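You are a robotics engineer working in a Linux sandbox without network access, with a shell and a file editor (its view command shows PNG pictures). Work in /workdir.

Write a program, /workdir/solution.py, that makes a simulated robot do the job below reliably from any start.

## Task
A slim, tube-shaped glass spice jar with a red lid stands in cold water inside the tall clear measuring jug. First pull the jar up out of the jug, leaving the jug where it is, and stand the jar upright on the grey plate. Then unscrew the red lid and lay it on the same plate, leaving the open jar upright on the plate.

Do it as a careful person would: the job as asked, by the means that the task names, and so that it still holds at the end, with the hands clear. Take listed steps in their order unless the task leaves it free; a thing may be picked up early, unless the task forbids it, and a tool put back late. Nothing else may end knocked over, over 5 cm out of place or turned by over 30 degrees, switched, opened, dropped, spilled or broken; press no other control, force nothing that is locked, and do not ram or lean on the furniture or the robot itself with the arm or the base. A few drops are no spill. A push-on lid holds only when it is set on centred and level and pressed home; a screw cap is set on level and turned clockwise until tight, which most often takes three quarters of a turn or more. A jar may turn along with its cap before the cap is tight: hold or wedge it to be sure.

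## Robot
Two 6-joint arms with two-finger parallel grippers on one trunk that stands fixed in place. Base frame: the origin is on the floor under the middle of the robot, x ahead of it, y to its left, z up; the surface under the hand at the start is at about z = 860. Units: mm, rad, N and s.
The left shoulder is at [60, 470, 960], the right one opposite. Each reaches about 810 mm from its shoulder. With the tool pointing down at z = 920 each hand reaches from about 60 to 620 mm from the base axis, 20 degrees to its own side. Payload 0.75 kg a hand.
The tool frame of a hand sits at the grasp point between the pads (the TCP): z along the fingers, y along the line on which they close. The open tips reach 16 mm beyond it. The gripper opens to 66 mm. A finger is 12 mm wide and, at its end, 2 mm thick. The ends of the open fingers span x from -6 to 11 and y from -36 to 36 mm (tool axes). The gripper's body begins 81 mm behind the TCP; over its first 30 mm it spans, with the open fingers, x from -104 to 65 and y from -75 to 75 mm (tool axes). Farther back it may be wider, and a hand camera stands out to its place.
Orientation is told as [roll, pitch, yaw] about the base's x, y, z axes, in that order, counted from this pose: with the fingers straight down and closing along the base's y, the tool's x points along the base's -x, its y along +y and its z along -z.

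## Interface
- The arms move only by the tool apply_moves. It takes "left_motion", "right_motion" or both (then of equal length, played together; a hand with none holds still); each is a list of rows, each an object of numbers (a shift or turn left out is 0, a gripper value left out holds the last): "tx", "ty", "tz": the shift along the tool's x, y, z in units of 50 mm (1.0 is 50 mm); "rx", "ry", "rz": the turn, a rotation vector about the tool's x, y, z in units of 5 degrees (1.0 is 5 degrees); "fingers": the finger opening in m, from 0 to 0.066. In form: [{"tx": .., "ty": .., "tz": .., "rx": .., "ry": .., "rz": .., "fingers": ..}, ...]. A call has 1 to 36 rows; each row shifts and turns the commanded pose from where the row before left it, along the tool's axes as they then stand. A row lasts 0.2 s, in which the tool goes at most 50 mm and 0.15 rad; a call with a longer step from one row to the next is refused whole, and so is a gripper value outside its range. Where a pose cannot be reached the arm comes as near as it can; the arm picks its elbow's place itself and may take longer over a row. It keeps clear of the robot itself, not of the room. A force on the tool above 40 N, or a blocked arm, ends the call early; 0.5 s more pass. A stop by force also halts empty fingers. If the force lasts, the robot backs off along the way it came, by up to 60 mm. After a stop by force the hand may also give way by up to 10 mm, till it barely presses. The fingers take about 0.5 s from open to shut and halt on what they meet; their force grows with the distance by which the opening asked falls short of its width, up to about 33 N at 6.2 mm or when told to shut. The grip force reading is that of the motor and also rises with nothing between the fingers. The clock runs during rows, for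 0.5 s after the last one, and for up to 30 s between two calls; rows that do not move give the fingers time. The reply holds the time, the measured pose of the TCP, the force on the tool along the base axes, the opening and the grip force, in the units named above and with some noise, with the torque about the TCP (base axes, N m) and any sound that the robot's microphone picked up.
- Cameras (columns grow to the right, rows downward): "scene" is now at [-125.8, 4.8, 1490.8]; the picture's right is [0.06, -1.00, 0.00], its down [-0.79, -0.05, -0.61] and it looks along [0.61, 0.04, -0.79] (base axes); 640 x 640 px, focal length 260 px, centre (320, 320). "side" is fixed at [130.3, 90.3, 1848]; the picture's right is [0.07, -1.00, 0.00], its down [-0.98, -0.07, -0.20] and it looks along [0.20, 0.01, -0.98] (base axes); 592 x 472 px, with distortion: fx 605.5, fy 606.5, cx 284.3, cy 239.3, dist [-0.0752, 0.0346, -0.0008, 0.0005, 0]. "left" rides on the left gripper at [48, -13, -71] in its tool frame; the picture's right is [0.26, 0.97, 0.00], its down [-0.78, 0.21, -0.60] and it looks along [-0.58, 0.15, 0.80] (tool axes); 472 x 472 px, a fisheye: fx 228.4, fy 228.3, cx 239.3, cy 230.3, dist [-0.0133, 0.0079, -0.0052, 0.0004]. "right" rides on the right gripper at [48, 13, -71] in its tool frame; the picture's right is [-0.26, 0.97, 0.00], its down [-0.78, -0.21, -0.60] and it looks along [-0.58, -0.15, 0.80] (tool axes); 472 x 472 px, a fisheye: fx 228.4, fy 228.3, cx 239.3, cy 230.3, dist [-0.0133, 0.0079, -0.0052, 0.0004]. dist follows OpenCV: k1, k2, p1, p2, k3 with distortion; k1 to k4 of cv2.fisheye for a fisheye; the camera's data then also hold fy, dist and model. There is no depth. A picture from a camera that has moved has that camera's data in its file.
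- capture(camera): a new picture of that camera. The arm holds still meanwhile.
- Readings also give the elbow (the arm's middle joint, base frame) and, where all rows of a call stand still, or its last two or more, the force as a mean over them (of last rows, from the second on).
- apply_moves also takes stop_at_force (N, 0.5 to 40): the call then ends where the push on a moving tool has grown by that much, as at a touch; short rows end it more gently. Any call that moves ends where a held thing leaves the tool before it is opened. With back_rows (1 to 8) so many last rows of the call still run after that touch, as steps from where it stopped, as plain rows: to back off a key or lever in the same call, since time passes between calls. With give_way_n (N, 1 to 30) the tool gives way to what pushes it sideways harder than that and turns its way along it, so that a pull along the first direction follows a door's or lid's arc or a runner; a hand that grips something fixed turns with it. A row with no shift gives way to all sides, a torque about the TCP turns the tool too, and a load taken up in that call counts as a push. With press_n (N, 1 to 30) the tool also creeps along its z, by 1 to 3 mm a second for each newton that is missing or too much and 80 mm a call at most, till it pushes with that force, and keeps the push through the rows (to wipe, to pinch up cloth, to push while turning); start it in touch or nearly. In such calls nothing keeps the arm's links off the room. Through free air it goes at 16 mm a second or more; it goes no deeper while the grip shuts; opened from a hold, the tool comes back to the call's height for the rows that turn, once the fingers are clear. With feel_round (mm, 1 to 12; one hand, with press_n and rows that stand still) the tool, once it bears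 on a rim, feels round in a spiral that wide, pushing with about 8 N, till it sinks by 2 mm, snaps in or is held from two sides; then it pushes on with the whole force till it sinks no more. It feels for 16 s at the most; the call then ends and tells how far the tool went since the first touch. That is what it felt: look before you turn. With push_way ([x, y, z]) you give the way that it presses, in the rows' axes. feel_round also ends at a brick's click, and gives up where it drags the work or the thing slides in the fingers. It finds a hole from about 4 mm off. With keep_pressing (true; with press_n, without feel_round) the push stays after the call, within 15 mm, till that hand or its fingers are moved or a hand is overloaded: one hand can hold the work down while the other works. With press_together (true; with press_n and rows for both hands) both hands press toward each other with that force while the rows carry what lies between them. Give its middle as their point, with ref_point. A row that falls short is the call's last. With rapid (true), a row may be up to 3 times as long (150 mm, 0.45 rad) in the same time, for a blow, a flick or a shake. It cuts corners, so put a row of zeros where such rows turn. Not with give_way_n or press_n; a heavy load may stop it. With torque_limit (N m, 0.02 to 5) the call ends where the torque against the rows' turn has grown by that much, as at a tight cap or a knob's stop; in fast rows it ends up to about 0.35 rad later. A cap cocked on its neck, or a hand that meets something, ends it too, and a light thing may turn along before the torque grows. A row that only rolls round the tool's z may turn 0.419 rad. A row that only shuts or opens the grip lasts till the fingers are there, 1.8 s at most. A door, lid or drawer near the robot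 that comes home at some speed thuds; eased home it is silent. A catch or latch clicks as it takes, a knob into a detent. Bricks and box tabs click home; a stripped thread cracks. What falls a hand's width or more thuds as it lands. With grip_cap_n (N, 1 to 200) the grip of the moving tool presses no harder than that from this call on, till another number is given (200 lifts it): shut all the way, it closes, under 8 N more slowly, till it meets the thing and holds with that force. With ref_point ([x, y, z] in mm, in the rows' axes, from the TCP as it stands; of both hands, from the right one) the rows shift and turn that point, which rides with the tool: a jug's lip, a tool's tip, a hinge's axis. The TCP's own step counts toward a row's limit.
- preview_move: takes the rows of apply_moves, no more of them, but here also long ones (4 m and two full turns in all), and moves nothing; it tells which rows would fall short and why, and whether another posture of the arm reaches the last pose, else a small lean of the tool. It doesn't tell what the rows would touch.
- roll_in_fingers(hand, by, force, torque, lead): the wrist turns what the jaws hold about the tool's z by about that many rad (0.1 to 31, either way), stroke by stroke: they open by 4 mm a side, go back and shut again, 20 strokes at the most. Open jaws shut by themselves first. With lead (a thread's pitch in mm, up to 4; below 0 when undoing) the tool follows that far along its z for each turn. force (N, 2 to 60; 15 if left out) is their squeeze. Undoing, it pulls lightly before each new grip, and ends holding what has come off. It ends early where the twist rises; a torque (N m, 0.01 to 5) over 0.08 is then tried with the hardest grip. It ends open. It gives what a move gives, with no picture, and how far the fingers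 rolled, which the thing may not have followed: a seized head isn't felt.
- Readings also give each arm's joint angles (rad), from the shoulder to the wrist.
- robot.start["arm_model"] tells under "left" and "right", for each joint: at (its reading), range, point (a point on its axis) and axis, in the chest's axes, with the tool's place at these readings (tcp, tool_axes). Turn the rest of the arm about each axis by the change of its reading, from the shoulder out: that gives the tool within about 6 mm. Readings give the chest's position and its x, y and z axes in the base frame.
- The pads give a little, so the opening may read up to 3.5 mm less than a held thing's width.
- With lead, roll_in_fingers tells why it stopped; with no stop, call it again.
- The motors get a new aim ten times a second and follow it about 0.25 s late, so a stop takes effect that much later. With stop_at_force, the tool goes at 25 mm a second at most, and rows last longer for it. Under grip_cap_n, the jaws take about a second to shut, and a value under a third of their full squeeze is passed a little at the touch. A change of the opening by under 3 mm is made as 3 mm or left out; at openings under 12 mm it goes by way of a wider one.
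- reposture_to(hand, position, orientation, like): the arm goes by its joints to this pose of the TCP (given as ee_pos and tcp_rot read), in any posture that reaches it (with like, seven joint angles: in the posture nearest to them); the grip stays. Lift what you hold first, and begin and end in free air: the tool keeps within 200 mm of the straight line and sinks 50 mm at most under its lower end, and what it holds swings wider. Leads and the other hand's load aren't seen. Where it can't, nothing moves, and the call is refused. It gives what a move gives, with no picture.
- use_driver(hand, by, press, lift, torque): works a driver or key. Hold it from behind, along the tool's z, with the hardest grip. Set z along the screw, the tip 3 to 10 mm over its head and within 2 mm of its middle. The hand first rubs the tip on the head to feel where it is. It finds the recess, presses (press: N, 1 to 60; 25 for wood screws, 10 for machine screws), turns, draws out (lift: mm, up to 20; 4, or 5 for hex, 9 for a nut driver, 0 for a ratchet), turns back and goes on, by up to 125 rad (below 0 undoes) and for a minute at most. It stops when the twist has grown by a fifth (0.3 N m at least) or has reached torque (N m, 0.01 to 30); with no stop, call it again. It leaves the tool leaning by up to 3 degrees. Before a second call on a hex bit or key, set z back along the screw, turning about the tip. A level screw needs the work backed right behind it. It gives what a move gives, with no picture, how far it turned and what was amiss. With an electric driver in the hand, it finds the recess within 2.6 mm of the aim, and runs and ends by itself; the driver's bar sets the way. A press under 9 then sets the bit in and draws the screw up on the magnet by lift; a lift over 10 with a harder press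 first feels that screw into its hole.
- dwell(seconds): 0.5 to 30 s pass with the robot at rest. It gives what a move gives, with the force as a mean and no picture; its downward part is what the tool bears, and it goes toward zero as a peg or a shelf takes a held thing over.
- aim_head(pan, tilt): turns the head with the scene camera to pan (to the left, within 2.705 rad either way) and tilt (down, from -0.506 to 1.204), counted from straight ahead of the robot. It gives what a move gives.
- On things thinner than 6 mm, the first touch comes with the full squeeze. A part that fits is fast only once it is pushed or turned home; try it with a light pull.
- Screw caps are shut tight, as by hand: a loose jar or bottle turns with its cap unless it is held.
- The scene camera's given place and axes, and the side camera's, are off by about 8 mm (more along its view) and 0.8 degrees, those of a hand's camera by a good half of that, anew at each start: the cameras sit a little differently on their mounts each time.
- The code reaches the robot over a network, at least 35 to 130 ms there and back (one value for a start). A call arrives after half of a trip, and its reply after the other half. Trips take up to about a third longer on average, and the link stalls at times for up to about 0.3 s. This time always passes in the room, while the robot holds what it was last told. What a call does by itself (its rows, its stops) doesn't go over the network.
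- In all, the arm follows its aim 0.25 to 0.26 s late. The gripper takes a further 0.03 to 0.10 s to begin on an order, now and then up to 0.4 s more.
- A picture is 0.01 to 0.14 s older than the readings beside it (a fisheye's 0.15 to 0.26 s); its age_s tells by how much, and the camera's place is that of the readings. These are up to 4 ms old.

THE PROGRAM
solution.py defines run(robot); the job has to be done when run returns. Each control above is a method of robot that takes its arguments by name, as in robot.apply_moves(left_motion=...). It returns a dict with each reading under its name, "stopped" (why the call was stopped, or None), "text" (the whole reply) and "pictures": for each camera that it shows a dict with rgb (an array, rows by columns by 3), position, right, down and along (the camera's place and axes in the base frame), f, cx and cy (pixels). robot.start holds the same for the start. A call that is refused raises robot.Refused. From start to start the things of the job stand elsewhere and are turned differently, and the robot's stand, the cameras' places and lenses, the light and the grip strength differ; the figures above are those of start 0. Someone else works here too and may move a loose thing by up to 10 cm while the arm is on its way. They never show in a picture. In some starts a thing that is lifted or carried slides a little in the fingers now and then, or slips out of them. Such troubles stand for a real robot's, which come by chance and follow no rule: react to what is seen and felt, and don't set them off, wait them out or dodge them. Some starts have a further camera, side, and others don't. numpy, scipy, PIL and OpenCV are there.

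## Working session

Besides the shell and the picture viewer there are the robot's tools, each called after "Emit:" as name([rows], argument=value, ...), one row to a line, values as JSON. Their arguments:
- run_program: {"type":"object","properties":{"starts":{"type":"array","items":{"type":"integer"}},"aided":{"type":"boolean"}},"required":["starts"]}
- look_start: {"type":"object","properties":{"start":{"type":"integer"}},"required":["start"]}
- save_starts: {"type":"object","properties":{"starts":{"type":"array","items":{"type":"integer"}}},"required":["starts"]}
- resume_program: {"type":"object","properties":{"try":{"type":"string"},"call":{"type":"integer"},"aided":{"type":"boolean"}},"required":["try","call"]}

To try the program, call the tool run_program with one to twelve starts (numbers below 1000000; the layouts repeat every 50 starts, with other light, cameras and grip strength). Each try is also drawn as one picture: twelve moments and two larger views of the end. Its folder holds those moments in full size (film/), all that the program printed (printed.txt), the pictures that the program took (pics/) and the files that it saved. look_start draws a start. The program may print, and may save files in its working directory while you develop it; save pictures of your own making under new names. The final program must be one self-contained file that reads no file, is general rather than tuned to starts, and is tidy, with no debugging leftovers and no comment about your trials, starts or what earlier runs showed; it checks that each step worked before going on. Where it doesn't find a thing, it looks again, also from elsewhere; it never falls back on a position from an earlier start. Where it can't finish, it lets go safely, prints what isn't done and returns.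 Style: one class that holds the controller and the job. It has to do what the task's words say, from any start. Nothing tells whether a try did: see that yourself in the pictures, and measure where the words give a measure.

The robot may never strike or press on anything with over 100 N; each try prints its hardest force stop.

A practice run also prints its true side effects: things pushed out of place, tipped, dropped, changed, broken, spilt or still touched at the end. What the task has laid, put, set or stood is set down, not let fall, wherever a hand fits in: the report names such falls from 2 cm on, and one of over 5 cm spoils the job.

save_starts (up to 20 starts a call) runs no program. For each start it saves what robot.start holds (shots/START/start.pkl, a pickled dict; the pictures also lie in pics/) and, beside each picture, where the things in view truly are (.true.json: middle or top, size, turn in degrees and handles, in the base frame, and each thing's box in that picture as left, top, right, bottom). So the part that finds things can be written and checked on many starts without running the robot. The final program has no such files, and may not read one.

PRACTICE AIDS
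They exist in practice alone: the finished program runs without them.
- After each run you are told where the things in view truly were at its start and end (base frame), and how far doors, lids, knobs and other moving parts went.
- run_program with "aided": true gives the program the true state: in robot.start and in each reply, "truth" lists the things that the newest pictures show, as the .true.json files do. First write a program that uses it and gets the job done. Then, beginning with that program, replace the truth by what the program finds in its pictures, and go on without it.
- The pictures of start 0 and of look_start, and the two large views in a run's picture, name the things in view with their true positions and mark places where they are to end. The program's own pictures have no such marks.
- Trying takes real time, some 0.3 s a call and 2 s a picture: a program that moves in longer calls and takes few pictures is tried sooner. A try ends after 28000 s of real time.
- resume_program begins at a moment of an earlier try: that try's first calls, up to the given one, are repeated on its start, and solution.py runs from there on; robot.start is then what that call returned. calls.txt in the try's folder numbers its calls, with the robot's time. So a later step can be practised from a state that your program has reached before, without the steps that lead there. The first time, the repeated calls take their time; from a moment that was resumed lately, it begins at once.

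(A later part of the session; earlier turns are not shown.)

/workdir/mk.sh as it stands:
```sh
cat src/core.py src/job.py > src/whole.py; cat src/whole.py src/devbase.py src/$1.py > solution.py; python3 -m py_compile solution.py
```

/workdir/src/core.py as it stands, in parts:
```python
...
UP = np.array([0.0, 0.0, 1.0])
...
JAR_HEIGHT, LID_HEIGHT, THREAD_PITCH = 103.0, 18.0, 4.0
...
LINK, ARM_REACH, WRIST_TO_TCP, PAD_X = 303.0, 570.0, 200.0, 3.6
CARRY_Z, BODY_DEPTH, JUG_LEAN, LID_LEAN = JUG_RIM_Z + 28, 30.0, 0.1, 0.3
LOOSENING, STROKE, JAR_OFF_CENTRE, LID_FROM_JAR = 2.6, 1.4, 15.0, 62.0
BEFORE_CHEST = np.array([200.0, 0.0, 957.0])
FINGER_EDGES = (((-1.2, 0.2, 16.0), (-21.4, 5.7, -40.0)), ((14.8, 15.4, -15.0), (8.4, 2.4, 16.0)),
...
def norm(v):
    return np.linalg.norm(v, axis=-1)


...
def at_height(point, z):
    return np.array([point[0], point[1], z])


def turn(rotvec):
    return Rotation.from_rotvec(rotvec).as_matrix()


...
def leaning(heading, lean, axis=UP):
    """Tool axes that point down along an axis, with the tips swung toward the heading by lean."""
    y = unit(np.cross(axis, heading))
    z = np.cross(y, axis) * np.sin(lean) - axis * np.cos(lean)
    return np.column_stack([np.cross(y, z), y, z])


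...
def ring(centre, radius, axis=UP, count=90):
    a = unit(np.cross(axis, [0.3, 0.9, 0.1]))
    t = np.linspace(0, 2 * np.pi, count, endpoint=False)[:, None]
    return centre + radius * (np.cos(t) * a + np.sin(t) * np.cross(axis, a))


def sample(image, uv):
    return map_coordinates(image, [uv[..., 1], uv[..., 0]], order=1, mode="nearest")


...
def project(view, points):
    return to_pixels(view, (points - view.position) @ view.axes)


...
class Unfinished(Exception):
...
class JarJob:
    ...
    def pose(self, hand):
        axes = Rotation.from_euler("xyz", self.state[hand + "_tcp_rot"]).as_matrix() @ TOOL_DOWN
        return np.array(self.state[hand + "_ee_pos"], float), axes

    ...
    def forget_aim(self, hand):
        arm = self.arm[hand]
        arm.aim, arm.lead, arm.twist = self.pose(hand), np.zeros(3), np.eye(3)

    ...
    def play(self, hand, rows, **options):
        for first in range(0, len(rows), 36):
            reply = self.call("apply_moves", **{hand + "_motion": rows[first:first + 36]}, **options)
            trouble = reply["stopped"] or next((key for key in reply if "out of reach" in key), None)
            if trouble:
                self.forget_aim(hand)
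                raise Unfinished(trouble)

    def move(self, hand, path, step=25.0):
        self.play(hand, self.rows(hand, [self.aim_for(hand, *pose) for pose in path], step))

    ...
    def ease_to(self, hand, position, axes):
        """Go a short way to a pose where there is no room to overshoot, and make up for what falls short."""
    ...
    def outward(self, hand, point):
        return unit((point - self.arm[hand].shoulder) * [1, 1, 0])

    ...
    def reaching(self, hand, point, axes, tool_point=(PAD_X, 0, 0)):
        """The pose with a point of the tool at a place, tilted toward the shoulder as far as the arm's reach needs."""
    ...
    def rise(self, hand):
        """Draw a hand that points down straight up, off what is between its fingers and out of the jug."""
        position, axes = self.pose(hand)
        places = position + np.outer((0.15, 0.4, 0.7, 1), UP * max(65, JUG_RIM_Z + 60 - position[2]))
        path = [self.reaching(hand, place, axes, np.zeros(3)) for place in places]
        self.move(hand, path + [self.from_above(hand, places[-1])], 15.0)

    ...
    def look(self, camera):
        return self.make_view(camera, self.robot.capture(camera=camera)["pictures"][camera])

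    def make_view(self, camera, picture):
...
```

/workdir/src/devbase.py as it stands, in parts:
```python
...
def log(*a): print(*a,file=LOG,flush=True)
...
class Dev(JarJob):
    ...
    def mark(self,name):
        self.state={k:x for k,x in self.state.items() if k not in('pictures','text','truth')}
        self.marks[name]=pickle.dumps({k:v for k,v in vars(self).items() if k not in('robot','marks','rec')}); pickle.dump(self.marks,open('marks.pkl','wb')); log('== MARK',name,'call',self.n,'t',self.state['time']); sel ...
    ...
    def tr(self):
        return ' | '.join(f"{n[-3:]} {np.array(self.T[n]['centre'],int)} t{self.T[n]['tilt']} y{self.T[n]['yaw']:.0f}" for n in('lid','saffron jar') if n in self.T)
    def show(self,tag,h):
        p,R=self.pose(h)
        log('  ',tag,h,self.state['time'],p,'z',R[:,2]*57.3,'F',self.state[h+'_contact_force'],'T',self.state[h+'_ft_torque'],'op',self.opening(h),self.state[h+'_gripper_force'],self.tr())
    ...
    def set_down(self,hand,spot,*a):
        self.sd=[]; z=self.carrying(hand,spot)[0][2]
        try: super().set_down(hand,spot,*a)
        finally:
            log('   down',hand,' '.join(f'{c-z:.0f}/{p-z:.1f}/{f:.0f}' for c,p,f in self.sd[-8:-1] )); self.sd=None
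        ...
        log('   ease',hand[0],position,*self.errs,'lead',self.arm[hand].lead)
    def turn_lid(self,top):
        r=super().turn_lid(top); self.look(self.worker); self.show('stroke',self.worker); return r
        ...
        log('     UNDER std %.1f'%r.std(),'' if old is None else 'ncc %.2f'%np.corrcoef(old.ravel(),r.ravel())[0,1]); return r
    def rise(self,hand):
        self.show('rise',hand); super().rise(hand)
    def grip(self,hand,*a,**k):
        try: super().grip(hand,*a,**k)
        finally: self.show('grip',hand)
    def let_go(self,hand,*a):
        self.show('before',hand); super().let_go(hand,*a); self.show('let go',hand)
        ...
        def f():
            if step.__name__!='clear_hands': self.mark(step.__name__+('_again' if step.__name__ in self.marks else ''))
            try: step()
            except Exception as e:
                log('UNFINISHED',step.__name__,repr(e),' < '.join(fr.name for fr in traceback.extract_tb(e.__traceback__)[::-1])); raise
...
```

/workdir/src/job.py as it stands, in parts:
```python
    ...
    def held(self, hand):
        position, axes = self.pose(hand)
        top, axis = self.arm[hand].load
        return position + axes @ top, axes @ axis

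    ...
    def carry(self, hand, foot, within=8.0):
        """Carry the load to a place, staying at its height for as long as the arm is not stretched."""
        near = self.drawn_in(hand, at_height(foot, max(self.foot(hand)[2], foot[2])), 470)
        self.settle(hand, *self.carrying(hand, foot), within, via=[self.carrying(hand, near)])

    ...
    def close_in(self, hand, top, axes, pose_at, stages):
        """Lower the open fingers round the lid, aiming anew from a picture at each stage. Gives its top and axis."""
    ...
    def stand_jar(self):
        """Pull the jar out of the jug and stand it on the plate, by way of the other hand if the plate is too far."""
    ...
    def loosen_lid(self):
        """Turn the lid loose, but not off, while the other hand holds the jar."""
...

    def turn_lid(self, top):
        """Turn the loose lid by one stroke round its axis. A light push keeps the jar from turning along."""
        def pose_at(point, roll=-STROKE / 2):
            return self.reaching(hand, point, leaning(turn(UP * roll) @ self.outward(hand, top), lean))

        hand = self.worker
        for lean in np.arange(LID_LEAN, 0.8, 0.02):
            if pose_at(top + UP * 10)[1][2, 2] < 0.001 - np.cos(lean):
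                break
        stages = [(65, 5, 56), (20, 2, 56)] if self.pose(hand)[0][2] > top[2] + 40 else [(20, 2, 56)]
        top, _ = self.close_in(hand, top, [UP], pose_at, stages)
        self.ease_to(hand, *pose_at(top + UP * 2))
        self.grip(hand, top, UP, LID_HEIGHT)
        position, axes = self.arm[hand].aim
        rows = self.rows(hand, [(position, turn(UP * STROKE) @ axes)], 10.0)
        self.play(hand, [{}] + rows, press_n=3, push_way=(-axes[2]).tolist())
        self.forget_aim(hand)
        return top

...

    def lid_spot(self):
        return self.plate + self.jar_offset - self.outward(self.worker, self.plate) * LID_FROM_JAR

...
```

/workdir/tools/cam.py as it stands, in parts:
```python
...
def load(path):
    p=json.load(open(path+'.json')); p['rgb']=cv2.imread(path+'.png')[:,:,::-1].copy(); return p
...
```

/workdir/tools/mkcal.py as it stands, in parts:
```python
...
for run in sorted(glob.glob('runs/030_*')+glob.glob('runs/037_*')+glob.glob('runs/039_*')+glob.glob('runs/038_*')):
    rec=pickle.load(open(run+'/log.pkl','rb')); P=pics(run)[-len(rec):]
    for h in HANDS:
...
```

```bash
cd /workdir && for s in 100021 100024 100017 100002; do echo "=== $s"; grep -h "MARK\|stroke\|UNDER\|under\|UNFIN\|grip \|before" runs/045_start$s/log.txt | sed -n '/MARK loosen/,$p' | sed 's/ F \[.*op / op /' | cut -c1-190 | head -42; done
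```

```text
=== 100021
== MARK loosen_lid call 73 t 111.1
   grip right 125.3 [ 325.5 -219.1  936.5] z [ -0.5  -0.4 -57.3] op 42.2 32.7 lid [ 323 -225  961] t0 y-175 | jar [ 323 -225  916] t0 y-175
   grip left 154.7 [224.  -57.9 984.5] z [ 16.3 -54.4  -7.6] op 40.5 33.0 lid [ 202  -68 1049] t3 y-120 | jar [ 200  -66 1004] t3 y-120
   before right 154.7 [ 198.1  -55.9 1042.7] z [  0.1  -1.3 -57.3] op 37.6 31.6 lid [ 202  -68 1049] t3 y-120 | jar [ 200  -66 1004] t3 y-120
   before right 159.8 [ 198.8  -57.  1066. ] z [  0.1  -1.1 -57.3] op 55.7 0.1 lid [ 203  -68 1049] t4 y-119 | jar [ 201  -67 1004] t4 y-119
   grip right 176.3 [ 202.   -60.9 1055.6] z [ -0.2  -0.8 -57.3] op 38.4 32.7 lid [ 204  -68 1047] t3 y-118 | jar [ 202  -67 1003] t3 y-118
   before right 181.3 [ 202.9  -60.3 1054.9] z [  0.2  -0.7 -57.3] op 37.8 31.1 lid [ 206  -68 1046] t6 y31 | jar [ 201  -66 1000] t6 y-112
== MARK unscrew call 114 t 184.2
   grip right 196.2 [ 200.6  -58.6 1021.1] z [  0.   -1.7 -57.3] op 42.2 33.0 lid [ 205  -68 1046] t4 y31 | jar [ 202  -66 1000] t4 y-112
   before left 196.2 [226.  -59.7 980.7] z [ 16.6 -54.3  -7.8] op 39.3 29.2 lid [ 205  -68 1046] t4 y31 | jar [ 202  -66 1000] t4 y-112
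   before right 233.6 [ 348.8 -210.4  938.8] z [ -0.5  -0.1 -57.3] op 41.6 31.1 lid [ 348 -215  963] t1 y-38 | jar [ 348 -215  916] t1 y179
   grip right 251.6 [ 351.3 -210.1  971.2] z [ 16.9   0.4 -54.7] op 37.8 32.8 lid [ 347 -215  962] t1 y-38 | jar [ 347 -215  916] t1 y179
   stroke right 254.9 [ 349.7 -209.8  970.8] z [  2.7  16.8 -54.7] op 37.8 33.6 lid [ 349 -217  963] t3 y43 | jar [ 346 -218  917] t3 y-149
   before right 254.9 [ 349.7 -209.8  970.8] z [  2.7  16.8 -54.7] op 37.8 33.6 lid [ 349 -217  963] t3 y43 | jar [ 346 -218  917] t3 y-149
   grip right 265.4 [ 347.1 -214.   974.2] z [ 16.8   0.5 -54.8] op 37.8 33.2 lid [ 344 -219  963] t1 y43 | jar [ 344 -219  916] t1 y-149
   stroke right 268.6 [ 344.9 -216.   974.2] z [  2.6  17.1 -54.6] op 37.6 32.8 lid [ 344 -223  964] t3 y123 | jar [ 341 -222  917] t3 y-117
   before right 268.6 [ 344.9 -216.   974.2] z [  2.6  17.1 -54.6] op 37.6 32.8 lid [ 344 -223  964] t3 y123 | jar [ 341 -222  917] t3 y-117
   grip right 279.3 [ 343.4 -217.1  973.4] z [ 16.9   0.4 -54.8] op 37.2 33.5 lid [ 339 -222  963] t1 y123 | jar [ 339 -222  916] t0 y-117
   stroke right 282.5 [ 342.1 -217.9  973.5] z [  2.7  17.1 -54.6] op 37.2 32.8 lid [ 341 -226  964] t3 y-156 | jar [ 339 -225  917] t3 y-106
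   under right 282.5 [ 342.1 -217.9  973.5] z [  2.7  17.1 -54.6] op 37.2 32.8 lid [ 341 -226  964] t3 y-156 | jar [ 339 -225  917] t3 y-106
     UNDER std 38.3 
   under right 288.4 [ 302.8 -255.8 1002.3] z [ 11.3  10.  -55.3] op 37.2 32.7 lid [ 298 -263  992] t3 y164 | jar [ 337 -224  916] t0 y-106
     UNDER std 14.2 ncc 0.70
   before right 302.8 [ 345.9 -219.3  984.8] z [ 12.9  11.  -54.7] op 37.2 32.6 lid [ 342 -227  975] t2 y163 | jar [ 338 -223  916] t1 y-106
UNFINISHED unscrew Unfinished('the jar comes along with its lid') unscrew < f
== MARK unscrew_again call 202 t 312.7
   grip right 327.8 [ 345.1 -222.2  938. ] z [ -0.7  -0.5 -57.3] op 42.4 32.6 lid [ 346 -232  969] t33 y165 | jar [ 343 -228  917] t3 y-105
UNFINISHED unscrew Unfinished('stopped in row 17 (right hand): the held thing left the tool; the commanded pose is now the measured one') play < play < settle < settle < lift < pick_up < hol
== MARK unscrew_again call 220 t 339.8
UNFINISHED unscrew Unfinished("the lid is not seen over the plate's floor") inspect < jar_on_plate < hold_jar < loosen_lid < unscrew < f
== MARK unscrew_again call 227 t 349.1
UNFINISHED unscrew Unfinished('the jar is not found') fetch_jar < stand_jar < unscrew < f
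== MARK unscrew_again call 271 t 419.8
UNFINISHED unscrew Unfinished('the jar is not found') fetch_jar < stand_jar < unscrew < f
== MARK unscrew_again call 312 t 484.9
UNFINISHED unscrew Unfinished('the jar is not found') fetch_jar < stand_jar < unscrew < f
== MARK put_down call 353 t 550.2
== MARK end call 353 t 550.2
=== 100024
== MARK loosen_lid call 76 t 115.9
   grip right 130.6 [ 407.4 -155.9  935.8] z [ -0.7  -0.8 -57.3] op 41.2 33.1 lid [ 407 -155  961] t0 y175 | jar [ 407 -155  916] t0 y175
   grip left 155.4 [198.4 -57.  976.9] z [ 14.8 -55.   -6.1] op 40.9 32.7 lid [ 196  -59 1048] t2 y-120 | jar [ 198  -60 1004] t2 y-120
   before right 155.4 [ 196.7  -61.9 1030.3] z [  0.5  -1.5 -57.3] op 40.9 31.8 lid [ 196  -59 1048] t2 y-120 | jar [ 198  -60 1004] t2 y-120
   before right 168.7 [ 197.4  -57.6 1066.5] z [  0.6  -1.7 -57.3] op 56.1 0.1 lid [ 195  -61 1047] t2 y-120 | jar [ 197  -61 1003] t2 y-120
   grip right 182.1 [ 194.8  -65.4 1056.7] z [ -0.   -0.7 -57.3] op 38.0 33.2 lid [ 195  -62 1046] t2 y-120 | jar [ 196  -62 1002] t2 y-120
   before right 187.1 [ 195.3  -66.1 1057.2] z [ -0.2  -1.  -57.3] op 38.0 32.8 lid [ 195  -63 1047] t1 y28 | jar [ 196  -63 1001] t1 y-119
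== MARK unscrew call 118 t 190.4
   grip right 199.4 [ 193.7  -65.3 1022.4] z [  0.6  -1.9 -57.3] op 40.9 32.9 lid [ 193  -64 1046] t2 y28 | jar [ 195  -63 1000] t2 y-120
   before left 199.4 [195.2 -60.  972.6] z [ 14.3 -55.1  -6.6] op 40.9 33.4 lid [ 193  -64 1046] t2 y28 | jar [ 195  -63 1000] t2 y-120
   before right 241.9 [ 409.2 -148.1  939.8] z [ -0.9  -1.  -57.3] op 40.9 33.0 lid [ 408 -146  963] t1 y-34 | jar [ 409 -147  917] t1 y179
   grip right 259.3 [ 413.7 -151.1  970.3] z [ 16.8   0.8 -54.8] op 38.0 32.9 lid [ 410 -148  962] t0 y-34 | jar [ 410 -148  916] t0 y179
   stroke right 262.5 [ 411.5 -149.2  972.7] z [  2.   17.4 -54.6] op 38.0 33.2 lid [ 411 -152  963] t1 y46 | jar [ 411 -151  916] t1 y-150
   before right 262.5 [ 411.5 -149.2  972.7] z [  2.   17.4 -54.6] op 38.0 33.2 lid [ 411 -152  963] t1 y46 | jar [ 411 -151  916] t1 y-150
   grip right 274.1 [ 413.9 -154.4  971.6] z [ 16.8   0.3 -54.8] op 38.0 32.7 lid [ 412 -151  963] t0 y46 | jar [ 412 -151  916] t0 y-150
   stroke right 277.3 [ 412.9 -152.9  973.7] z [  2.5  17.  -54.7] op 38.0 32.9 lid [ 413 -153  963] t1 y125 | jar [ 413 -153  916] t0 y-117
   before right 277.3 [ 412.9 -152.9  973.7] z [  2.5  17.  -54.7] op 38.0 32.9 lid [ 413 -153  963] t1 y125 | jar [ 413 -153  916] t0 y-117
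   grip right 291.8 [ 417.7 -155.   971.5] z [ 16.8   0.2 -54.8] op 37.6 33.1 lid [ 414 -152  963] t1 y126 | jar [ 414 -153  916] t1 y-117
   stroke right 295.1 [ 416. -152.  974.] z [  2.   17.2 -54.6] op 37.6 33.3 lid [ 415 -154  964] t1 y-155 | jar [ 416 -153  916] t1 y-106
   under right 295.1 [ 416. -152.  974.] z [  2.   17.2 -54.6] op 37.6 33.3 lid [ 415 -154  964] t1 y-155 | jar [ 416 -153  916] t1 y-106
     UNDER std 37.6 
   under right 300.9 [ 378.2 -194.9  995. ] z [ 10.7   8.9 -55.6] op 37.6 32.7 lid [ 375 -196  986] t3 y165 | jar [ 416 -153  916] t0 y-106
     UNDER std 10.7 ncc 0.49
== MARK lay_lid call 188 t 300.9
   before right 325.4 [ 378.6 -197.2  883.9] z [ 13.2  11.  -54.7] op 37.6 32.9 lid [ 375 -197  876] t1 y165 | jar [ 417 -153  916] t0 y-106
== MARK leave_open_jar call 214 t 333.3
== MARK end call 218 t 341.0
=== 100017
== MARK loosen_lid call 71 t 99.5
   grip right 113.4 [470.7  -4.2 940. ] z [ 18.6  21.2 -49.9] op 42.4 33.3 lid [469  -6 961] t1 y165 | jar [469  -6 916] t1 y165
   grip left 140.8 [192.1 -69.9 992.1] z [ 13.7 -55.6   0.3] op 39.0 33.3 lid [ 202  -63 1053] t1 y-138 | jar [ 201  -64 1008] t1 y-138
   before right 140.8 [ 200.5  -60.2 1030.7] z [ -7.1  27.1 -50. ] op 42.4 32.8 lid [ 202  -63 1053] t1 y-138 | jar [ 201  -64 1008] t1 y-138
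   before right 146.7 [ 200.5  -58.6 1071.3] z [ -7.  27. -50.] op 56.3 0.1 lid [ 202  -64 1052] t1 y-138 | jar [ 201  -65 1007] t1 y-138
   grip right 160.4 [ 200.   -61.1 1059.1] z [  0.1  -0.2 -57.3] op 37.7 33.0 lid [ 201  -64 1050] t2 y-139 | jar [ 200  -65 1005] t2 y-139
   before right 165.3 [ 197.6  -61.  1059.1] z [ -0.5  -0.4 -57.3] op 37.7 33.0 lid [ 200  -64 1050] t1 y10 | jar [ 200  -65 1004] t1 y-139
== MARK unscrew call 109 t 168.7
   grip right 180.5 [ 199.9  -60.3 1028.3] z [ -7.3  27.1 -50. ] op 42.1 32.6 lid [ 202  -64 1049] t2 y10 | jar [ 201  -65 1003] t2 y-138
   before left 180.5 [191.7 -71.1 986.7] z [ 13.7 -55.6  -0.3] op 39.0 33.2 lid [ 202  -64 1049] t2 y10 | jar [ 201  -65 1003] t2 y-138
   before right 221.6 [473.6   6.3 942.9] z [ 18.6  21.7 -49.7] op 42.1 33.1 lid [472   4 963] t1 y-46 | jar [471   3 916] t1 y165
   grip right 243.5 [471.5   3.4 973.5] z [ 35.5   5.3 -44.7] op 37.2 33.0 lid [470   2 963] t1 y-46 | jar [470   2 916] t1 y165
   stroke right 246.7 [473.3   3.5 975.5] z [  0.9  36.3 -44.3] op 37.2 32.4 lid [472   1 963] t2 y34 | jar [470   0 917] t2 y-159
   before right 246.7 [473.3   3.5 975.5] z [  0.9  36.3 -44.3] op 37.2 32.4 lid [472   1 963] t2 y34 | jar [470   0 917] t2 y-159
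   grip right 258.5 [469.3   0.7 971.7] z [ 34.5   5.2 -45.4] op 37.2 33.5 lid [469  -1 963] t0 y34 | jar [469  -1 916] t0 y-159
   stroke right 261.7 [471.8  -2.1 973.9] z [  0.8  35.6 -44.9] op 37.2 33.2 lid [471  -4 964] t2 y115 | jar [469  -4 917] t2 y-119
   before right 261.7 [471.8  -2.1 973.9] z [  0.8  35.6 -44.9] op 37.2 33.2 lid [471  -4 964] t2 y115 | jar [469  -4 917] t2 y-119
   grip right 273.5 [469.4  -2.3 976.5] z [ 33.6   5.3 -46.1] op 37.5 32.9 lid [468  -4 963] t0 y115 | jar [468  -4 916] t0 y-119
   stroke right 276.7 [470.   -4.  978.7] z [  0.6  34.9 -45.4] op 37.5 33.4 lid [469  -6 964] t2 y-164 | jar [468  -7 916] t1 y-79
   under right 276.7 [470.   -4.  978.7] z [  0.6  34.9 -45.4] op 37.5 33.4 lid [469  -6 964] t2 y-164 | jar [468  -7 916] t1 y-79
     UNDER std 39.1 
   under right 282.1 [434.  -48.4 985.4] z [ 20.2  23.4 -48.3] op 37.5 33.0 lid [432 -52 971] t5 y156 | jar [429 -54 924] t5 y-116
     UNDER std 30.5 ncc 0.77
   before right 301.0 [474.3  -5.5 978.4] z [ 22.7  25.8 -45.8] op 37.5 32.9 lid [473  -8 964] t1 y155 | jar [472  -8 916] t1 y-116
UNFINISHED unscrew Unfinished('the jar comes along with its lid') unscrew < f
== MARK unscrew_again call 204 t 311.9
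   grip right 327.3 [472.8  -6.1 938.7] z [ 18.8  21.2 -49.8] op 41.0 33.8 lid [471  -8 964] t0 y155 | jar [471  -8 916] t0 y-116
   grip left 357.0 [190.3 -64.7 983.6] z [ 13.2 -55.8  -0.1] op 41.0 32.4 lid [ 201  -63 1048] t1 y-148 | jar [ 201  -63 1001] t1 y-60
   before right 357.0 [ 200.   -59.2 1022.3] z [ -7.5  26.9 -50.1] op 41.0 33.0 lid [ 201  -63 1048] t1 y-148 | jar [ 201  -63 1001] t1 y-60
   before right 364.6 [ 199.5  -59.5 1065.5] z [ -7.7  26.4 -50.3] op 56.0 0.0 lid [ 201  -63 1047] t1 y-148 | jar [201 -63 999] t1 y-60
   grip right 377.8 [ 200.4  -59.8 1054. ] z [ -0.3  -0.8 -57.3] op 38.0 33.3 lid [ 202  -62 1045] t1 y-148 | jar [201 -63 997] t1 y-60
   before right 382.7 [ 206.7  -63.9 1053.4] z [ -0.1  -1.7 -57.3] op 27.5 32.4 lid [ 194  -55 1044] t1 y-87 | jar [194 -55 996] t1 y-1
   grip right 413.8 [ 197.2  -49.9 1021.3] z [ -7.7  26.7 -50.1] op 41.2 32.9 lid [ 199  -55 1043] t1 y-86 | jar [198 -54 995] t1 y0
   before left 413.8 [190.8 -64.9 978.1] z [ 12.9 -55.8  -0.7] op 37.7 29.0 lid [ 199  -55 1043] t1 y-86 | jar [198 -54 995] t1 y0
   before right 454.2 [476.3   5.6 943.7] z [ 18.8  21.8 -49.6] op 41.2 32.7 lid [475   3 964] t1 y-142 | jar [475   3 916] t1 y-56
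   grip right 477.7 [476.2   2.8 975. ] z [ 37.3   5.4 -43.1] op 37.3 33.1 lid [475   1 964] t1 y-142 | jar [475   1 916] t1 y-56
   stroke right 480.9 [477.5   2.  976.7] z [  1.1  38.2 -42.7] op 37.2 32.6 lid [476  -1 964] t2 y-61 | jar [475  -1 916] t2 y25
   before right 480.9 [477.5   2.  976.7] z [  1.1  38.2 -42.7] op 37.2 32.6 lid [476  -1 964] t2 y-61 | jar [475  -1 916] t2 y25
   grip right 492.1 [474.8  -0.5 976.7] z [ 35.4   5.2 -44.7] op 37.7 32.6 lid [474  -2 964] t1 y-61 | jar [474  -2 916] t1 y25
   stroke right 495.3 [477.1  -3.9 978.4] z [  0.9  36.8 -43.9] op 37.7 32.6 lid [476  -6 964] t2 y20 | jar [474  -6 917] t2 y106
   before right 495.3 [477.1  -3.9 978.4] z [  0.9  36.8 -43.9] op 37.7 32.6 lid [476  -6 964] t2 y20 | jar [474  -6 917] t2 y106
   grip right 510.1 [473.8  -6.  974.9] z [ 34.5   4.7 -45.5] op 37.7 33.0 lid [473  -8 964] t1 y20 | jar [473  -7 916] t1 y106
=== 100002
== MARK loosen_lid call 72 t 104.9
   grip left 126.5 [463.3  15.3 933.2] z [ 18.1 -20.4 -50.4] op 41.3 32.8 lid [461  21 961] t0 y171 | jar [461  21 916] t0 y171
UNFINISHED loosen_lid Unfinished('stopped in row 11 (left hand): the held thing left the tool; the commanded pose is now the measured one') play < play < settle < settle < lift < pick_up < h
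== MARK loosen_lid_again call 93 t 141.6
UNFINISHED loosen_lid Unfinished("the lid is not seen over the plate's floor") inspect < jar_on_plate < hold_jar < loosen_lid < f
== MARK loosen_lid_again call 102 t 156.7
   grip right 184.6 [463.7 -55.3 890.7] z [  1.6   6.9 -56.9] op 40.0 32.7 lid [459 -95 898] t83 y172 | jar [465 -51 893] t83 y172
   before right 224.0 [450.5  36.7 923.8] z [ 34.   43.8 -14.5] op 39.0 31.1 lid [465  20 961] t4 y-46 | jar [463  22 917] t4 y-46
   grip left 252.9 [460.9  18.6 934.2] z [ 18.2 -20.5 -50.3] op 42.2 33.1 lid [459  23 961] t0 y-46 | jar [459  23 916] t0 y-46
   grip right 280.9 [180.4  65.2 989. ] z [12.9 55.8 -1.7] op 40.3 32.8 lid [ 201   63 1049] t1 y-103 | jar [ 201   62 1004] t1 y-103
   before left 280.9 [ 199.6   56.8 1020.6] z [ -6.8 -26.1 -50.6] op 42.2 33.2 lid [ 201   63 1049] t1 y-103 | jar [ 201   62 1004] t1 y-103
   before left 286.5 [ 198.6   56.2 1067. ] z [ -6.8 -26.1 -50.6] op 56.3 0.0 lid [ 200   64 1047] t1 y-102 | jar [ 199   63 1003] t1 y-102
   grip left 299.0 [ 200.    61.6 1058.2] z [ -0.1   0.8 -57.3] op 38.1 32.6 lid [ 200   64 1046] t0 y-102 | jar [ 199   64 1002] t0 y-102
   before left 304.1 [ 193.5   57.8 1058.2] z [ -0.6   0.6 -57.3] op 38.1 32.9 lid [ 195   61 1046] t2 y45 | jar [ 195   62 1000] t2 y-96
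== MARK unscrew call 191 t 307.3
   grip left 324.0 [ 195.8   56.4 1023.4] z [ -6.7 -25.9 -50.7] op 41.9 33.4 lid [ 197   60 1045] t2 y45 | jar [197  62 999] t2 y-97
   before right 324.0 [177.5  67.6 983.7] z [12.6 55.9 -2.4] op 40.0 30.9 lid [ 197   60 1045] t2 y45 | jar [197  62 999] t2 y-97
   before left 371.6 [475.2  -4.9 943.2] z [ 18.3 -21.1 -50.1] op 41.6 32.3 lid [475  -1 963] t2 y101 | jar [473   0 917] t2 y-40
   grip left 390.5 [472.   -3.7 972.1] z [  0.6 -36.  -44.6] op 37.4 33.0 lid [472   1 962] t0 y101 | jar [472   1 916] t0 y-40
   stroke left 393.7 [473.6  -2.8 975.1] z [ 36.1  -7.2 -43.9] op 37.4 32.7 lid [472   0 963] t1 y-178 | jar [472   0 916] t1 y1
   before left 393.7 [473.6  -2.8 975.1] z [ 36.1  -7.2 -43.9] op 37.4 32.7 lid [472   0 963] t1 y-178 | jar [472   0 916] t1 y1
   grip left 412.2 [473.3  -6.1 970.3] z [  0.4 -35.  -45.4] op 37.4 33.2 lid [473  -1 963] t0 y-178 | jar [473  -1 916] t0 y1
   stroke left 415.5 [472.   -9.1 973.2] z [ 35.   -5.8 -45. ] op 37.4 33.3 lid [470  -6 963] t1 y-98 | jar [470  -5 916] t1 y45
   before left 415.5 [472.   -9.1 973.2] z [ 35.   -5.8 -45. ] op 37.4 33.3 lid [470  -6 963] t1 y-98 | jar [470  -5 916] t1 y45
   grip left 431.7 [469.9 -10.  971.8] z [  0.3 -36.2 -44.4] op 37.1 32.8 lid [470  -4 963] t0 y-98 | jar [470  -4 916] t0 y45
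   stroke left 435.0 [467.9 -10.8 975. ] z [ 36.6  -5.6 -43.7] op 36.8 32.4 lid [465  -7 964] t2 y-18 | jar [465  -6 916] t2 y87
   under left 435.0 [467.9 -10.8 975. ] z [ 36.6  -5.6 -43.7] op 36.8 32.4 lid [465  -7 964] t2 y-18 | jar [465  -6 916] t2 y87
     UNDER std 29.4 
   under left 440.7 [429.5  30.4 980.6] z [ 21.6 -25.4 -46.6] op 36.8 32.6 lid [427  37 970] t4 y-57 | jar [424  39 922] t4 y48
     UNDER std 27.4 ncc 0.69
   before left 460.9 [465.8 -14.6 975.8] z [ 23.6 -27.9 -44.2] op 36.8 31.7 lid [464  -9 965] t10 y-58 | jar [469 -15 918] t11 y47
UNFINISHED unscrew Unfinished('the jar comes along with its lid') unscrew < f
== MARK unscrew_again call 291 t 472.1
   grip left 493.8 [476.3 -26.5 936. ] z [ 18.2 -21.9 -49.7] op 41.9 33.0 lid [476 -23 964] t0 y-57 | jar [476 -23 916] t0 y48
   grip right 523.5 [178.2  68.  989.1] z [12.4 55.9 -2.1] op 41.0 32.7 lid [ 201   66 1051] t2 y-109 | jar [ 199   66 1004] t2 y-4
   before left 523.5 [ 198.4   61.  1021.9] z [ -7.7 -27.  -50. ] op 41.3 31.6 lid [ 201   66 1051] t2 y-109 | jar [ 199   66 1004] t2 y-4
   before left 536.4 [ 200.3   63.3 1069.6] z [ -8.  -26.5 -50.2] op 56.3 0.0 lid [ 199   68 1050] t2 y-109 | jar [ 198   67 1003] t2 y-4
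   grip left 546.1 [ 197.7   64.5 1060.7] z [ -0.5   0.7 -57.3] op 38.1 32.6 lid [ 199   68 1049] t2 y-109 | jar [ 198   68 1002] t2 y-4
   before left 551.1 [ 197.1   65.2 1060.1] z [ -0.6   1.3 -57.3] op 38.1 33.1 lid [ 196   69 1049] t3 y40 | jar [ 195   68 1001] t2 y-3
   grip left 572.8 [ 196.3   64.  1025. ] z [ -7.7 -26.8 -50.1] op 41.6 33.3 lid [ 198   69 1047] t2 y40 | jar [197  68 999] t2 y-4
   before right 572.8 [176.2  69.8 985.1] z [11.9 56.  -2.5] op 41.0 33.0 lid [ 198   69 1047] t2 y40 | jar [197  68 999] t2 y-4
   before left 615.8 [474.6  -5.9 943.9] z [ 18.8 -21.6 -49.6] op 41.3 32.4 lid [474  -1 964] t1 y98 | jar [473  -2 916] t1 y54
```

```bash
cd /workdir && cat > /tmp/pair.py <<'E'
import cv2,glob,numpy as np,re,sys
rows=[]
for d in sys.argv[1:]:
    L=open(d+'/log.txt').read().split('\n'); fs=sorted(glob.glob(d+'/pics/*.png'))
    fs=[f for f in fs if not f.split('/')[-1].startswith('000')]
    idx=[];last=None
    for l in L:
        m=re.match(r'  look #(\d+)',l)
        if m: last=int(m.group(1))
        if 'UNDER' in l: idx.append(last)
    print(d,idx,len(fs))
    rows.append(np.vstack([cv2.imread(fs[i])[40:340,90:390] for i in idx[:2]]))
cv2.imwrite('/workdir/out/m.png',np.hstack(rows))
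E
python3 /tmp/pair.py runs/045_start100021 runs/045_start100024 runs/045_start100017 runs/045_start100002
```

```text
runs/045_start100021 [38, 39] 81
runs/045_start100024 [38, 39] 45
runs/045_start100017 [38, 39, 63, 64] 85
runs/045_start100002 [52, 53, 77, 78] 99
```

View /workdir/out/m.png

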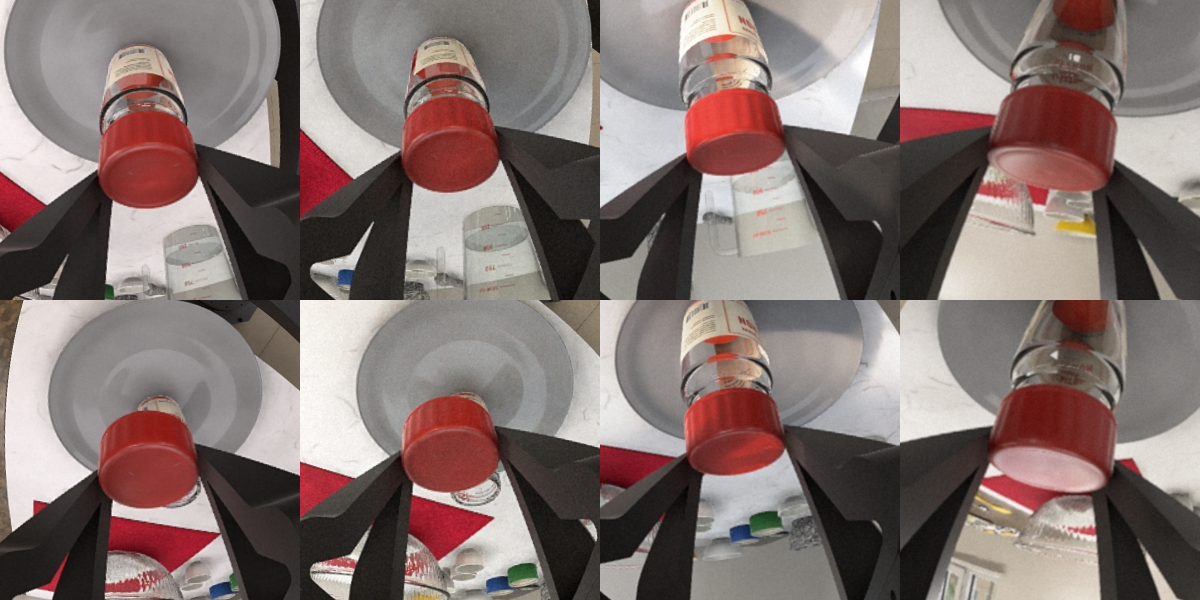

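```bash
cd /workdir && cat > tools/t_under.py <<'E'
import sys,glob,re,pickle,cv2,json,numpy as np
sys.path.insert(0,'src'); from whole import *
from types import SimpleNamespace as NS
def views(d):
    L=open(d+'/log.txt').read().split('\n'); fs=[f for f in sorted(glob.glob(d+'/pics/*.png')) if not f.split('/')[-1].startswith('000')]
    rec=pickle.load(open(d+'/log.pkl','rb')); out=[]
    for l in L:
        m=re.match(r'  look #(\d+)',l)
        if m: last=int(m.group(1))
        if 'UNDER' in l:
            r=rec[last]; j=JarJob.__new__(JarJob); j.state=r['state']; j.arm={h:NS(**a) for h,a in pickle.loads(r['arm']).items()}
            p=json.load(open(fs[last][:-4]+'.json')); p['rgb']=cv2.imread(fs[last])[...,::-1]
            if 'f' not in p: p['f']=p['fx']
            out.append((j,r['camera'],j.make_view(r['camera'],p),r['T']))
    return out
def strip(j,h,v,shifts,d0,d1,s1,s2):
    top,axis=j.held(h); facing=np.argsort(norm(ring(top,20,axis)-v.position))[:24]
    uv=project(v,np.array([ring(top-axis*d,20,axis)[facing] for d in range(d0,d1,2)])).reshape(-1,2)
    light=np.log(v.grey+30); detail=cv2.GaussianBlur(light,(0,0),s1)-cv2.GaussianBlur(light,(0,0),s2)
    return sample(detail,uv+shifts[:,None])
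span=np.arange(-6,7.); S=np.stack(np.meshgrid(span,span),-1).reshape(-1,2)
for d in sys.argv[1:]:
    V=views(d)
    for a,b in zip(V[::2],V[1::2]):
        apart=np.linalg.norm(np.subtract(b[3]['lid']['centre'],b[3]['saffron jar']['centre']))
        r=[]
        for par in ((28,70,1,4),(30,96,1,4),(30,96,1.5,6),(34,96,1.5,4)):
            x=strip(*a[:3],np.zeros((1,2)),*par); y=strip(*b[:3],S,*par); r.append(np.corrcoef(x,y)[0,1:].max())
        print(d,'%.0f'%apart,np.round(r,2))
E
python3 tools/t_under.py runs/045_*
```

```text
runs/045_start100002 48 [0.52 0.59 0.61 0.6 ]
runs/045_start100002 47 [0.51 0.46 0.44 0.41]
runs/045_start100017 47 [0.79 0.81 0.8  0.8 ]
runs/045_start100017 47 [0.7  0.72 0.68 0.69]
runs/045_start100021 94 [0.23 0.22 0.3  0.35]
runs/045_start100024 92 [0.2  0.17 0.39 0.3 ]
```

```bash
cd /workdir && python3 - <<'E'
c=open('src/core.py').read(); j=open('src/job.py').read()
c=c.replace("= 2.6, 1.4, 15.0, 62.0","= 3.5, 1.4, 15.0, 62.0")
a=j.index("    def turn_lid(self, top):"); b=j.index("    def lid_spot(self):")
new='''    def turn_lid(self, top, by):
        """Turn the loose lid by one stroke round its axis. A light push keeps the jar from turning along."""
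        def pose_at(top):
            heading = turn(UP * -by / 2) @ self.outward(hand, top)
            return self.reaching(hand, top - UP * 7, leaning(heading, lean), (PAD_X, 0, 9))

        hand = self.worker
        for lean in np.arange(LID_LEAN, 0.8, 0.02):
            if pose_at(top + UP * 10)[1][2, 2] < 0.001 - np.cos(lean):
                break
        stages = [(65, 5, 56), (20, 2, 56)] if self.pose(hand)[0][2] > top[2] + 40 else [(20, 2, 56)]
        top, _ = self.close_in(hand, top, [UP], pose_at, stages)
        self.ease_to(hand, *pose_at(top))
        self.grip(hand, top, UP, LID_HEIGHT)
        (position, axes), spoke = self.arm[hand].aim, self.pose(hand)[0] - top
        spins = [turn(UP * angle) for angle in np.linspace(0, by, 15)]
        rows = self.rows(hand, [(position - spoke + spin @ spoke, spin @ axes) for spin in spins], 10.0)
        self.play(hand, rows, press_n=PRESS, push_way=(-axes[2]).tolist())
        self.forget_aim(hand)
        return top

    def under_lid(self, hand, spread=0):
        """The detail in the pixels that show the jar's wall while it is on the held lid, at shifts within a spread."""
        view, (top, axis) = self.look(hand), self.held(hand)
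        facing = np.argsort(norm(ring(top, 20, axis) - view.position))[:24]
        uv = project(view, np.vstack([ring(top - axis * depth, 20, axis)[facing] for depth in range(30, 96, 2)]))
        span, light = np.arange(-spread, spread + 1), np.log(view.grey + 30)
        shifts = np.stack(np.meshgrid(span, span), -1).reshape(-1, 1, 2)
        return sample(light - cv2.GaussianBlur(light, (0, 0), 4), uv + shifts)

    def lift_lid(self):
        """Lift the lid straight off the neck and draw it aside. Gives whether the jar has stayed behind."""
        hand = self.worker
        before, (position, axes) = self.under_lid(hand), self.pose(hand)
        for height in range(25, 86, 10):
            self.move(hand, [self.reaching(hand, position + UP * height, axes, np.zeros(3))], 4.0)
            if self.pose(hand)[0][2] > position[2] + 28:
                break
        else:
            raise Unfinished("the hand does not rise")
        self.move(hand, [(position + UP * (height + 10) - self.outward(hand, position) * 65, axes)], 8.0)
        return np.corrcoef(before, self.under_lid(hand, 6))[0, 1:].max() < 0.5

    def unscrew(self):
        """Turn the loosened lid off the standing jar."""
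        if self.arm[self.worker].load and self.arm[self.worker].load_height == LID_HEIGHT:
            self.let_go(self.worker, 56)
            self.rise(self.worker)
        if not self.stood:
            self.stand_jar()
        if not self.loosened:
            self.loosen_lid()
        hand, top = self.worker, self.turn_lid(self.return_jar(), STROKE)
        for _ in range(2):
            self.let_go(hand, 56)
            top = self.turn_lid(top, STROKE)
        self.jar_offset, self.lid_off = at_height(top - self.plate, 0), True
        if not self.lift_lid():
            self.lid_off = self.loosened = False
            foot = top - UP * LID_HEIGHT
            self.carry(hand, foot + UP * 38, within=3)
            self.set_down(hand, foot)
            raise Unfinished("the jar comes along with its lid")

'''
j=j[:a]+new+j[b:]
c=c.replace("BEFORE_CHEST = np","PRESS = 8\nBEFORE_CHEST = np")
open('src/core.py','w').write(c); open('src/job.py','w').write(j)
d=open('src/devbase.py').read()
a=d.index("    def turn_lid(self,top):"); b=d.index("    def rise(self,hand):")
d=d[:a]+"""    def turn_lid(self,*a):
        r=super().turn_lid(*a); self.show('stroke',self.worker); return r
    def return_jar(self):
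        r=super().return_jar(); self.mark('returned'); return r
    def under_lid(self,hand,*a):
        r=super().under_lid(hand,*a); self.show('under',hand)
        if a: log('     UNDER std %.3f ncc %.2f'%(r.std(),np.corrcoef(self.ul,r)[0,1:].max()))
        else: self.ul=r; log('     UNDER std %.3f'%r.std())
        return r
"""+d[b:]
d=d.replace("""        return ' | '.join(f"{n[-3:]}""","""        return ('rel %.0f '%((self.T['lid']['yaw']-self.T['saffron jar']['yaw'])%360) if 'lid' in self.T and 'saffron jar' in self.T else '')+' | '.join(f"{n[-3:]}""")
open('src/devbase.py','w').write(d)
E
cat > tools/lidlog.sh <<'E'
for d in runs/$1_start*$2; do echo "=== $d"; grep -h "MARK\|stroke\|UNDER\|under\|UNFIN\|grip \|before\|MOVED\|STOP" $d/log.txt | sed -n '/MARK returned/,$p' | sed 's/ F \[.*op / op /' | cut -c1-${3:-180} | head -${4:-30}; done
E
sh mk.sh full
```

```text
(no output)
```

Emit:
run_program(starts=[100021,100017,100002,100026], aided=true)

```text
start 100021: the program ran to its end; ended at 373 s after 224 calls; force stops 0; side effects: saffron jar tipped; picture: runs/046_start100021/film.png
truly, at the start (base frame, mm): saffron jar middle [390.0, 82.0, 914.0], turned -90.0 degrees; side plate middle [328.0, -228.0, 870.0], turned 75.0 degrees; lid middle [390.0, 82.0, 958.0], turned -90.0 degrees; measuring jug middle [405.0, 82.0, 932.0], turned 0.0 degrees; utensil drawer middle [463.0, 110.0, 742.0], slid to 0.0 (shut 0.0, open 340.0); dish of chopped pistachios middle [600.0, 250.0, 875.0], turned -90.0 degrees; pinch bowl middle [663.0, 39.0, 881.0], turned -90.0 degrees; pestle middle [580.0, 382.0, 879.0], turned -82.0 degrees
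truly, at the end (base frame, mm): saffron jar middle [356.0, -254.0, 888.0], turned -55.0 degrees; side plate middle [328.0, -228.0, 870.0], turned 75.0 degrees; lid middle [319.0, -280.0, 888.0], turned -55.0 degrees; measuring jug middle [405.0, 82.0, 932.0], turned 0.0 degrees; pestle middle [580.0, 382.0, 879.0], turned -82.0 degrees; dish of chopped pistachios middle [600.0, 250.0, 875.0], turned -90.0 degrees
truly, parts that move: utensil drawer slides from 0 (shut) to 340 (open) mm: 0 at the start, 0 to 0 on the way, 0 at the end; linen drawer slides from 0 (shut) to 340 (open) mm: 0 at the start, 0 to 0 on the way, 0 at the end
Trouble in stand_jar: stopped in row 9 (left hand): the held thing left the tool; the commanded pose is now the measured one
Trouble in loosen_lid: right hand out of reach, approached as far as the arm can
Trouble in loosen_lid: right hand out of reach, approached as far as the arm can
Trouble in loosen_lid: right hand out of reach, approached as far as the arm can
Trouble in loosen_lid: right hand out of reach, approached as far as the arm can
Trouble in loosen_lid: right hand out of reach, approached as far as the arm can
Trouble in loosen_lid: right hand out of reach, approached as far as the arm can
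Not done: loosen the lid; unscrew the lid; lay the lid on the plate; leave the open jar upright on the plate.

start 100017: the program ran to its end; ended at 328 s after 193 calls; force stops 0; side effects: none; picture: runs/046_start100017/film.png
truly, at the start (base frame, mm): saffron jar middle [490.0, 250.0, 914.0], turned -90.0 degrees; side plate middle [457.0, -13.0, 870.0], turned -44.0 degrees; lid middle [490.0, 250.0, 958.0], turned -90.0 degrees; measuring jug middle [505.0, 250.0, 932.0], turned 0.0 degrees; dish of chopped pistachios middle [700.0, 300.0, 875.0], turned -90.0 degrees; pestle middle [680.0, 550.0, 879.0], turned -82.0 degrees
truly, at the end (base frame, mm): saffron jar middle [490.0, 32.0, 918.0], turned 11.0 degrees; side plate middle [457.0, -13.0, 870.0], turned -44.0 degrees; measuring jug middle [505.0, 250.0, 932.0], turned 0.0 degrees; lid middle [483.0, 25.0, 962.0], turned 11.0 degrees
truly, parts that move: utensil drawer slides from 0 (shut) to 340 (open) mm: 0 at the start, 0 to 0 on the way, 0 at the end
Trouble in loosen_lid: right hand out of reach, approached as far as the arm can
Trouble in loosen_lid: right hand out of reach, approached as far as the arm can
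Trouble in loosen_lid: right hand out of reach, approached as far as the arm can
Trouble in loosen_lid: right hand out of reach, approached as far as the arm can
Trouble in loosen_lid: right hand out of reach, approached as far as the arm can
Trouble in loosen_lid: right hand out of reach, approached as far as the arm can
Not done: loosen the lid; unscrew the lid; lay the lid on the plate; leave the open jar upright on the plate.

start 100002: the program ran to its end; ended at 467 s after 259 calls; force stops 0; side effects: saffron jar tipped; picture: runs/046_start100002/film.png
truly, at the start (base frame, mm): saffron jar middle [490.0, 214.0, 914.0], turned -90.0 degrees; side plate middle [459.0, 11.0, 870.0], turned 11.0 degrees; lid middle [490.0, 214.0, 958.0], turned -90.0 degrees; measuring jug middle [505.0, 214.0, 932.0], turned 0.0 degrees; linen drawer middle [563.0, -570.0, 742.0], slid to 0.0 (shut 0.0, open 340.0); spatula middle [730.0, -435.0, 864.0], turned -8.0 degrees; teaspoon middle [740.0, -495.0, 867.0], turned -5.0 degrees; nankhatai round middle [700.0, -755.0, 873.0], turned 10.0 degrees
truly, at the end (base frame, mm): saffron jar middle [451.0, 19.0, 888.0], turned -143.0 degrees; side plate middle [459.0, 11.0, 870.0], turned 11.0 degrees; measuring jug middle [505.0, 214.0, 932.0], turned 0.0 degrees; lid middle [424.0, 55.0, 888.0], turned -143.0 degrees
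truly, parts that move: linen drawer slides from 0 (shut) to 340 (open) mm: 0 at the start, 0 to 0 on the way, 0 at the end; utensil drawer slides from 0 (shut) to 340 (open) mm: 0 at the start, 0 to 0 on the way, 0 at the end
Trouble in stand_jar: stopped in row 6 (left hand): the held thing left the tool; the commanded pose is now the measured one
Trouble in loosen_lid: stopped in row 13 (left hand): the held thing left the tool; the commanded pose is now the measured one
Trouble in loosen_lid: the lid is not where it was
Trouble in loosen_lid: the lid is not where it was
Trouble in loosen_lid: the lid is not where it was
Trouble in loosen_lid: the lid is not where it was
Trouble in loosen_lid: the lid is not where it was
Not done: loosen the lid; unscrew the lid; lay the lid on the plate; leave the open jar upright on the plate.

start 100026: the program ran to its end; ended at 305 s after 170 calls; force stops 0; side effects: saffron jar tipped; saffron jar is still touched; picture: runs/046_start100026/film.png
truly, at the start (base frame, mm): saffron jar middle [390.0, 243.0, 914.0], turned -90.0 degrees; side plate middle [378.0, 46.0, 870.0], turned -16.0 degrees; lid middle [390.0, 243.0, 958.0], turned -90.0 degrees; measuring jug middle [405.0, 243.0, 932.0], turned 0.0 degrees; spatula middle [630.0, -385.0, 864.0], turned -8.0 degrees; linen drawer middle [463.0, -520.0, 742.0], slid to 0.0 (shut 0.0, open 340.0); teaspoon middle [640.0, -445.0, 867.0], turned -5.0 degrees; nankhatai round middle [600.0, -705.0, 873.0], turned 10.0 degrees; pestle middle [580.0, 543.0, 879.0], turned -82.0 degrees; dish of chopped pistachios middle [600.0, 300.0, 875.0], turned -90.0 degrees; nankhatai round middle [710.0, -705.0, 873.0], turned -172.0 degrees; nankhatai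 round middle [600.0, -815.0, 873.0], turned 160.0 degrees
truly, at the end (base frame, mm): saffron jar middle [194.0, 65.0, 994.0], turned 154.0 degrees; side plate middle [378.0, 46.0, 870.0], turned -17.0 degrees; lid middle [205.0, 104.0, 1014.0], turned 154.0 degrees; measuring jug middle [405.0, 243.0, 932.0], turned 0.0 degrees; utensil drawer middle [463.0, 160.0, 742.0], slid to 0.0 (shut 0.0, open 340.0); dish of chopped pistachios middle [600.0, 300.0, 875.0], turned -90.0 degrees; pestle middle [580.0, 543.0, 879.0], turned -82.0 degrees
truly, parts that move: linen drawer slides from 0 (shut) to 340 (open) mm: 0 at the start, 0 to 0 on the way, 0 at the end; utensil drawer slides from 0 (shut) to 340 (open) mm: 0 at the start, 0 to 0 on the way, 0 at the end
Trouble in loosen_lid: left hand out of reach, approached as far as the arm can
Trouble in loosen_lid: left hand out of reach, approached as far as the arm can
Trouble in loosen_lid: stopped in row 13 (left hand): the held thing left the tool; the commanded pose is now the measured one
Trouble in loosen_lid: the lid is not where it was
Trouble in loosen_lid: the lid is not where it was
Trouble in loosen_lid: left hand out of reach, approached as far as the arm can
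Not done: loosen the lid; unscrew the lid; lay the lid on the plate; leave the open jar upright on the plate.
Trouble in put_down: the lid is not where it was
Trouble in put_down: the lid is not where it was
A hand may still hold something: it found no safe place to let go.
```

```bash
cd /workdir && sh tools/lidlog.sh 046
```

```text
=== runs/046_start100002
=== runs/046_start100017
=== runs/046_start100021
=== runs/046_start100026
```

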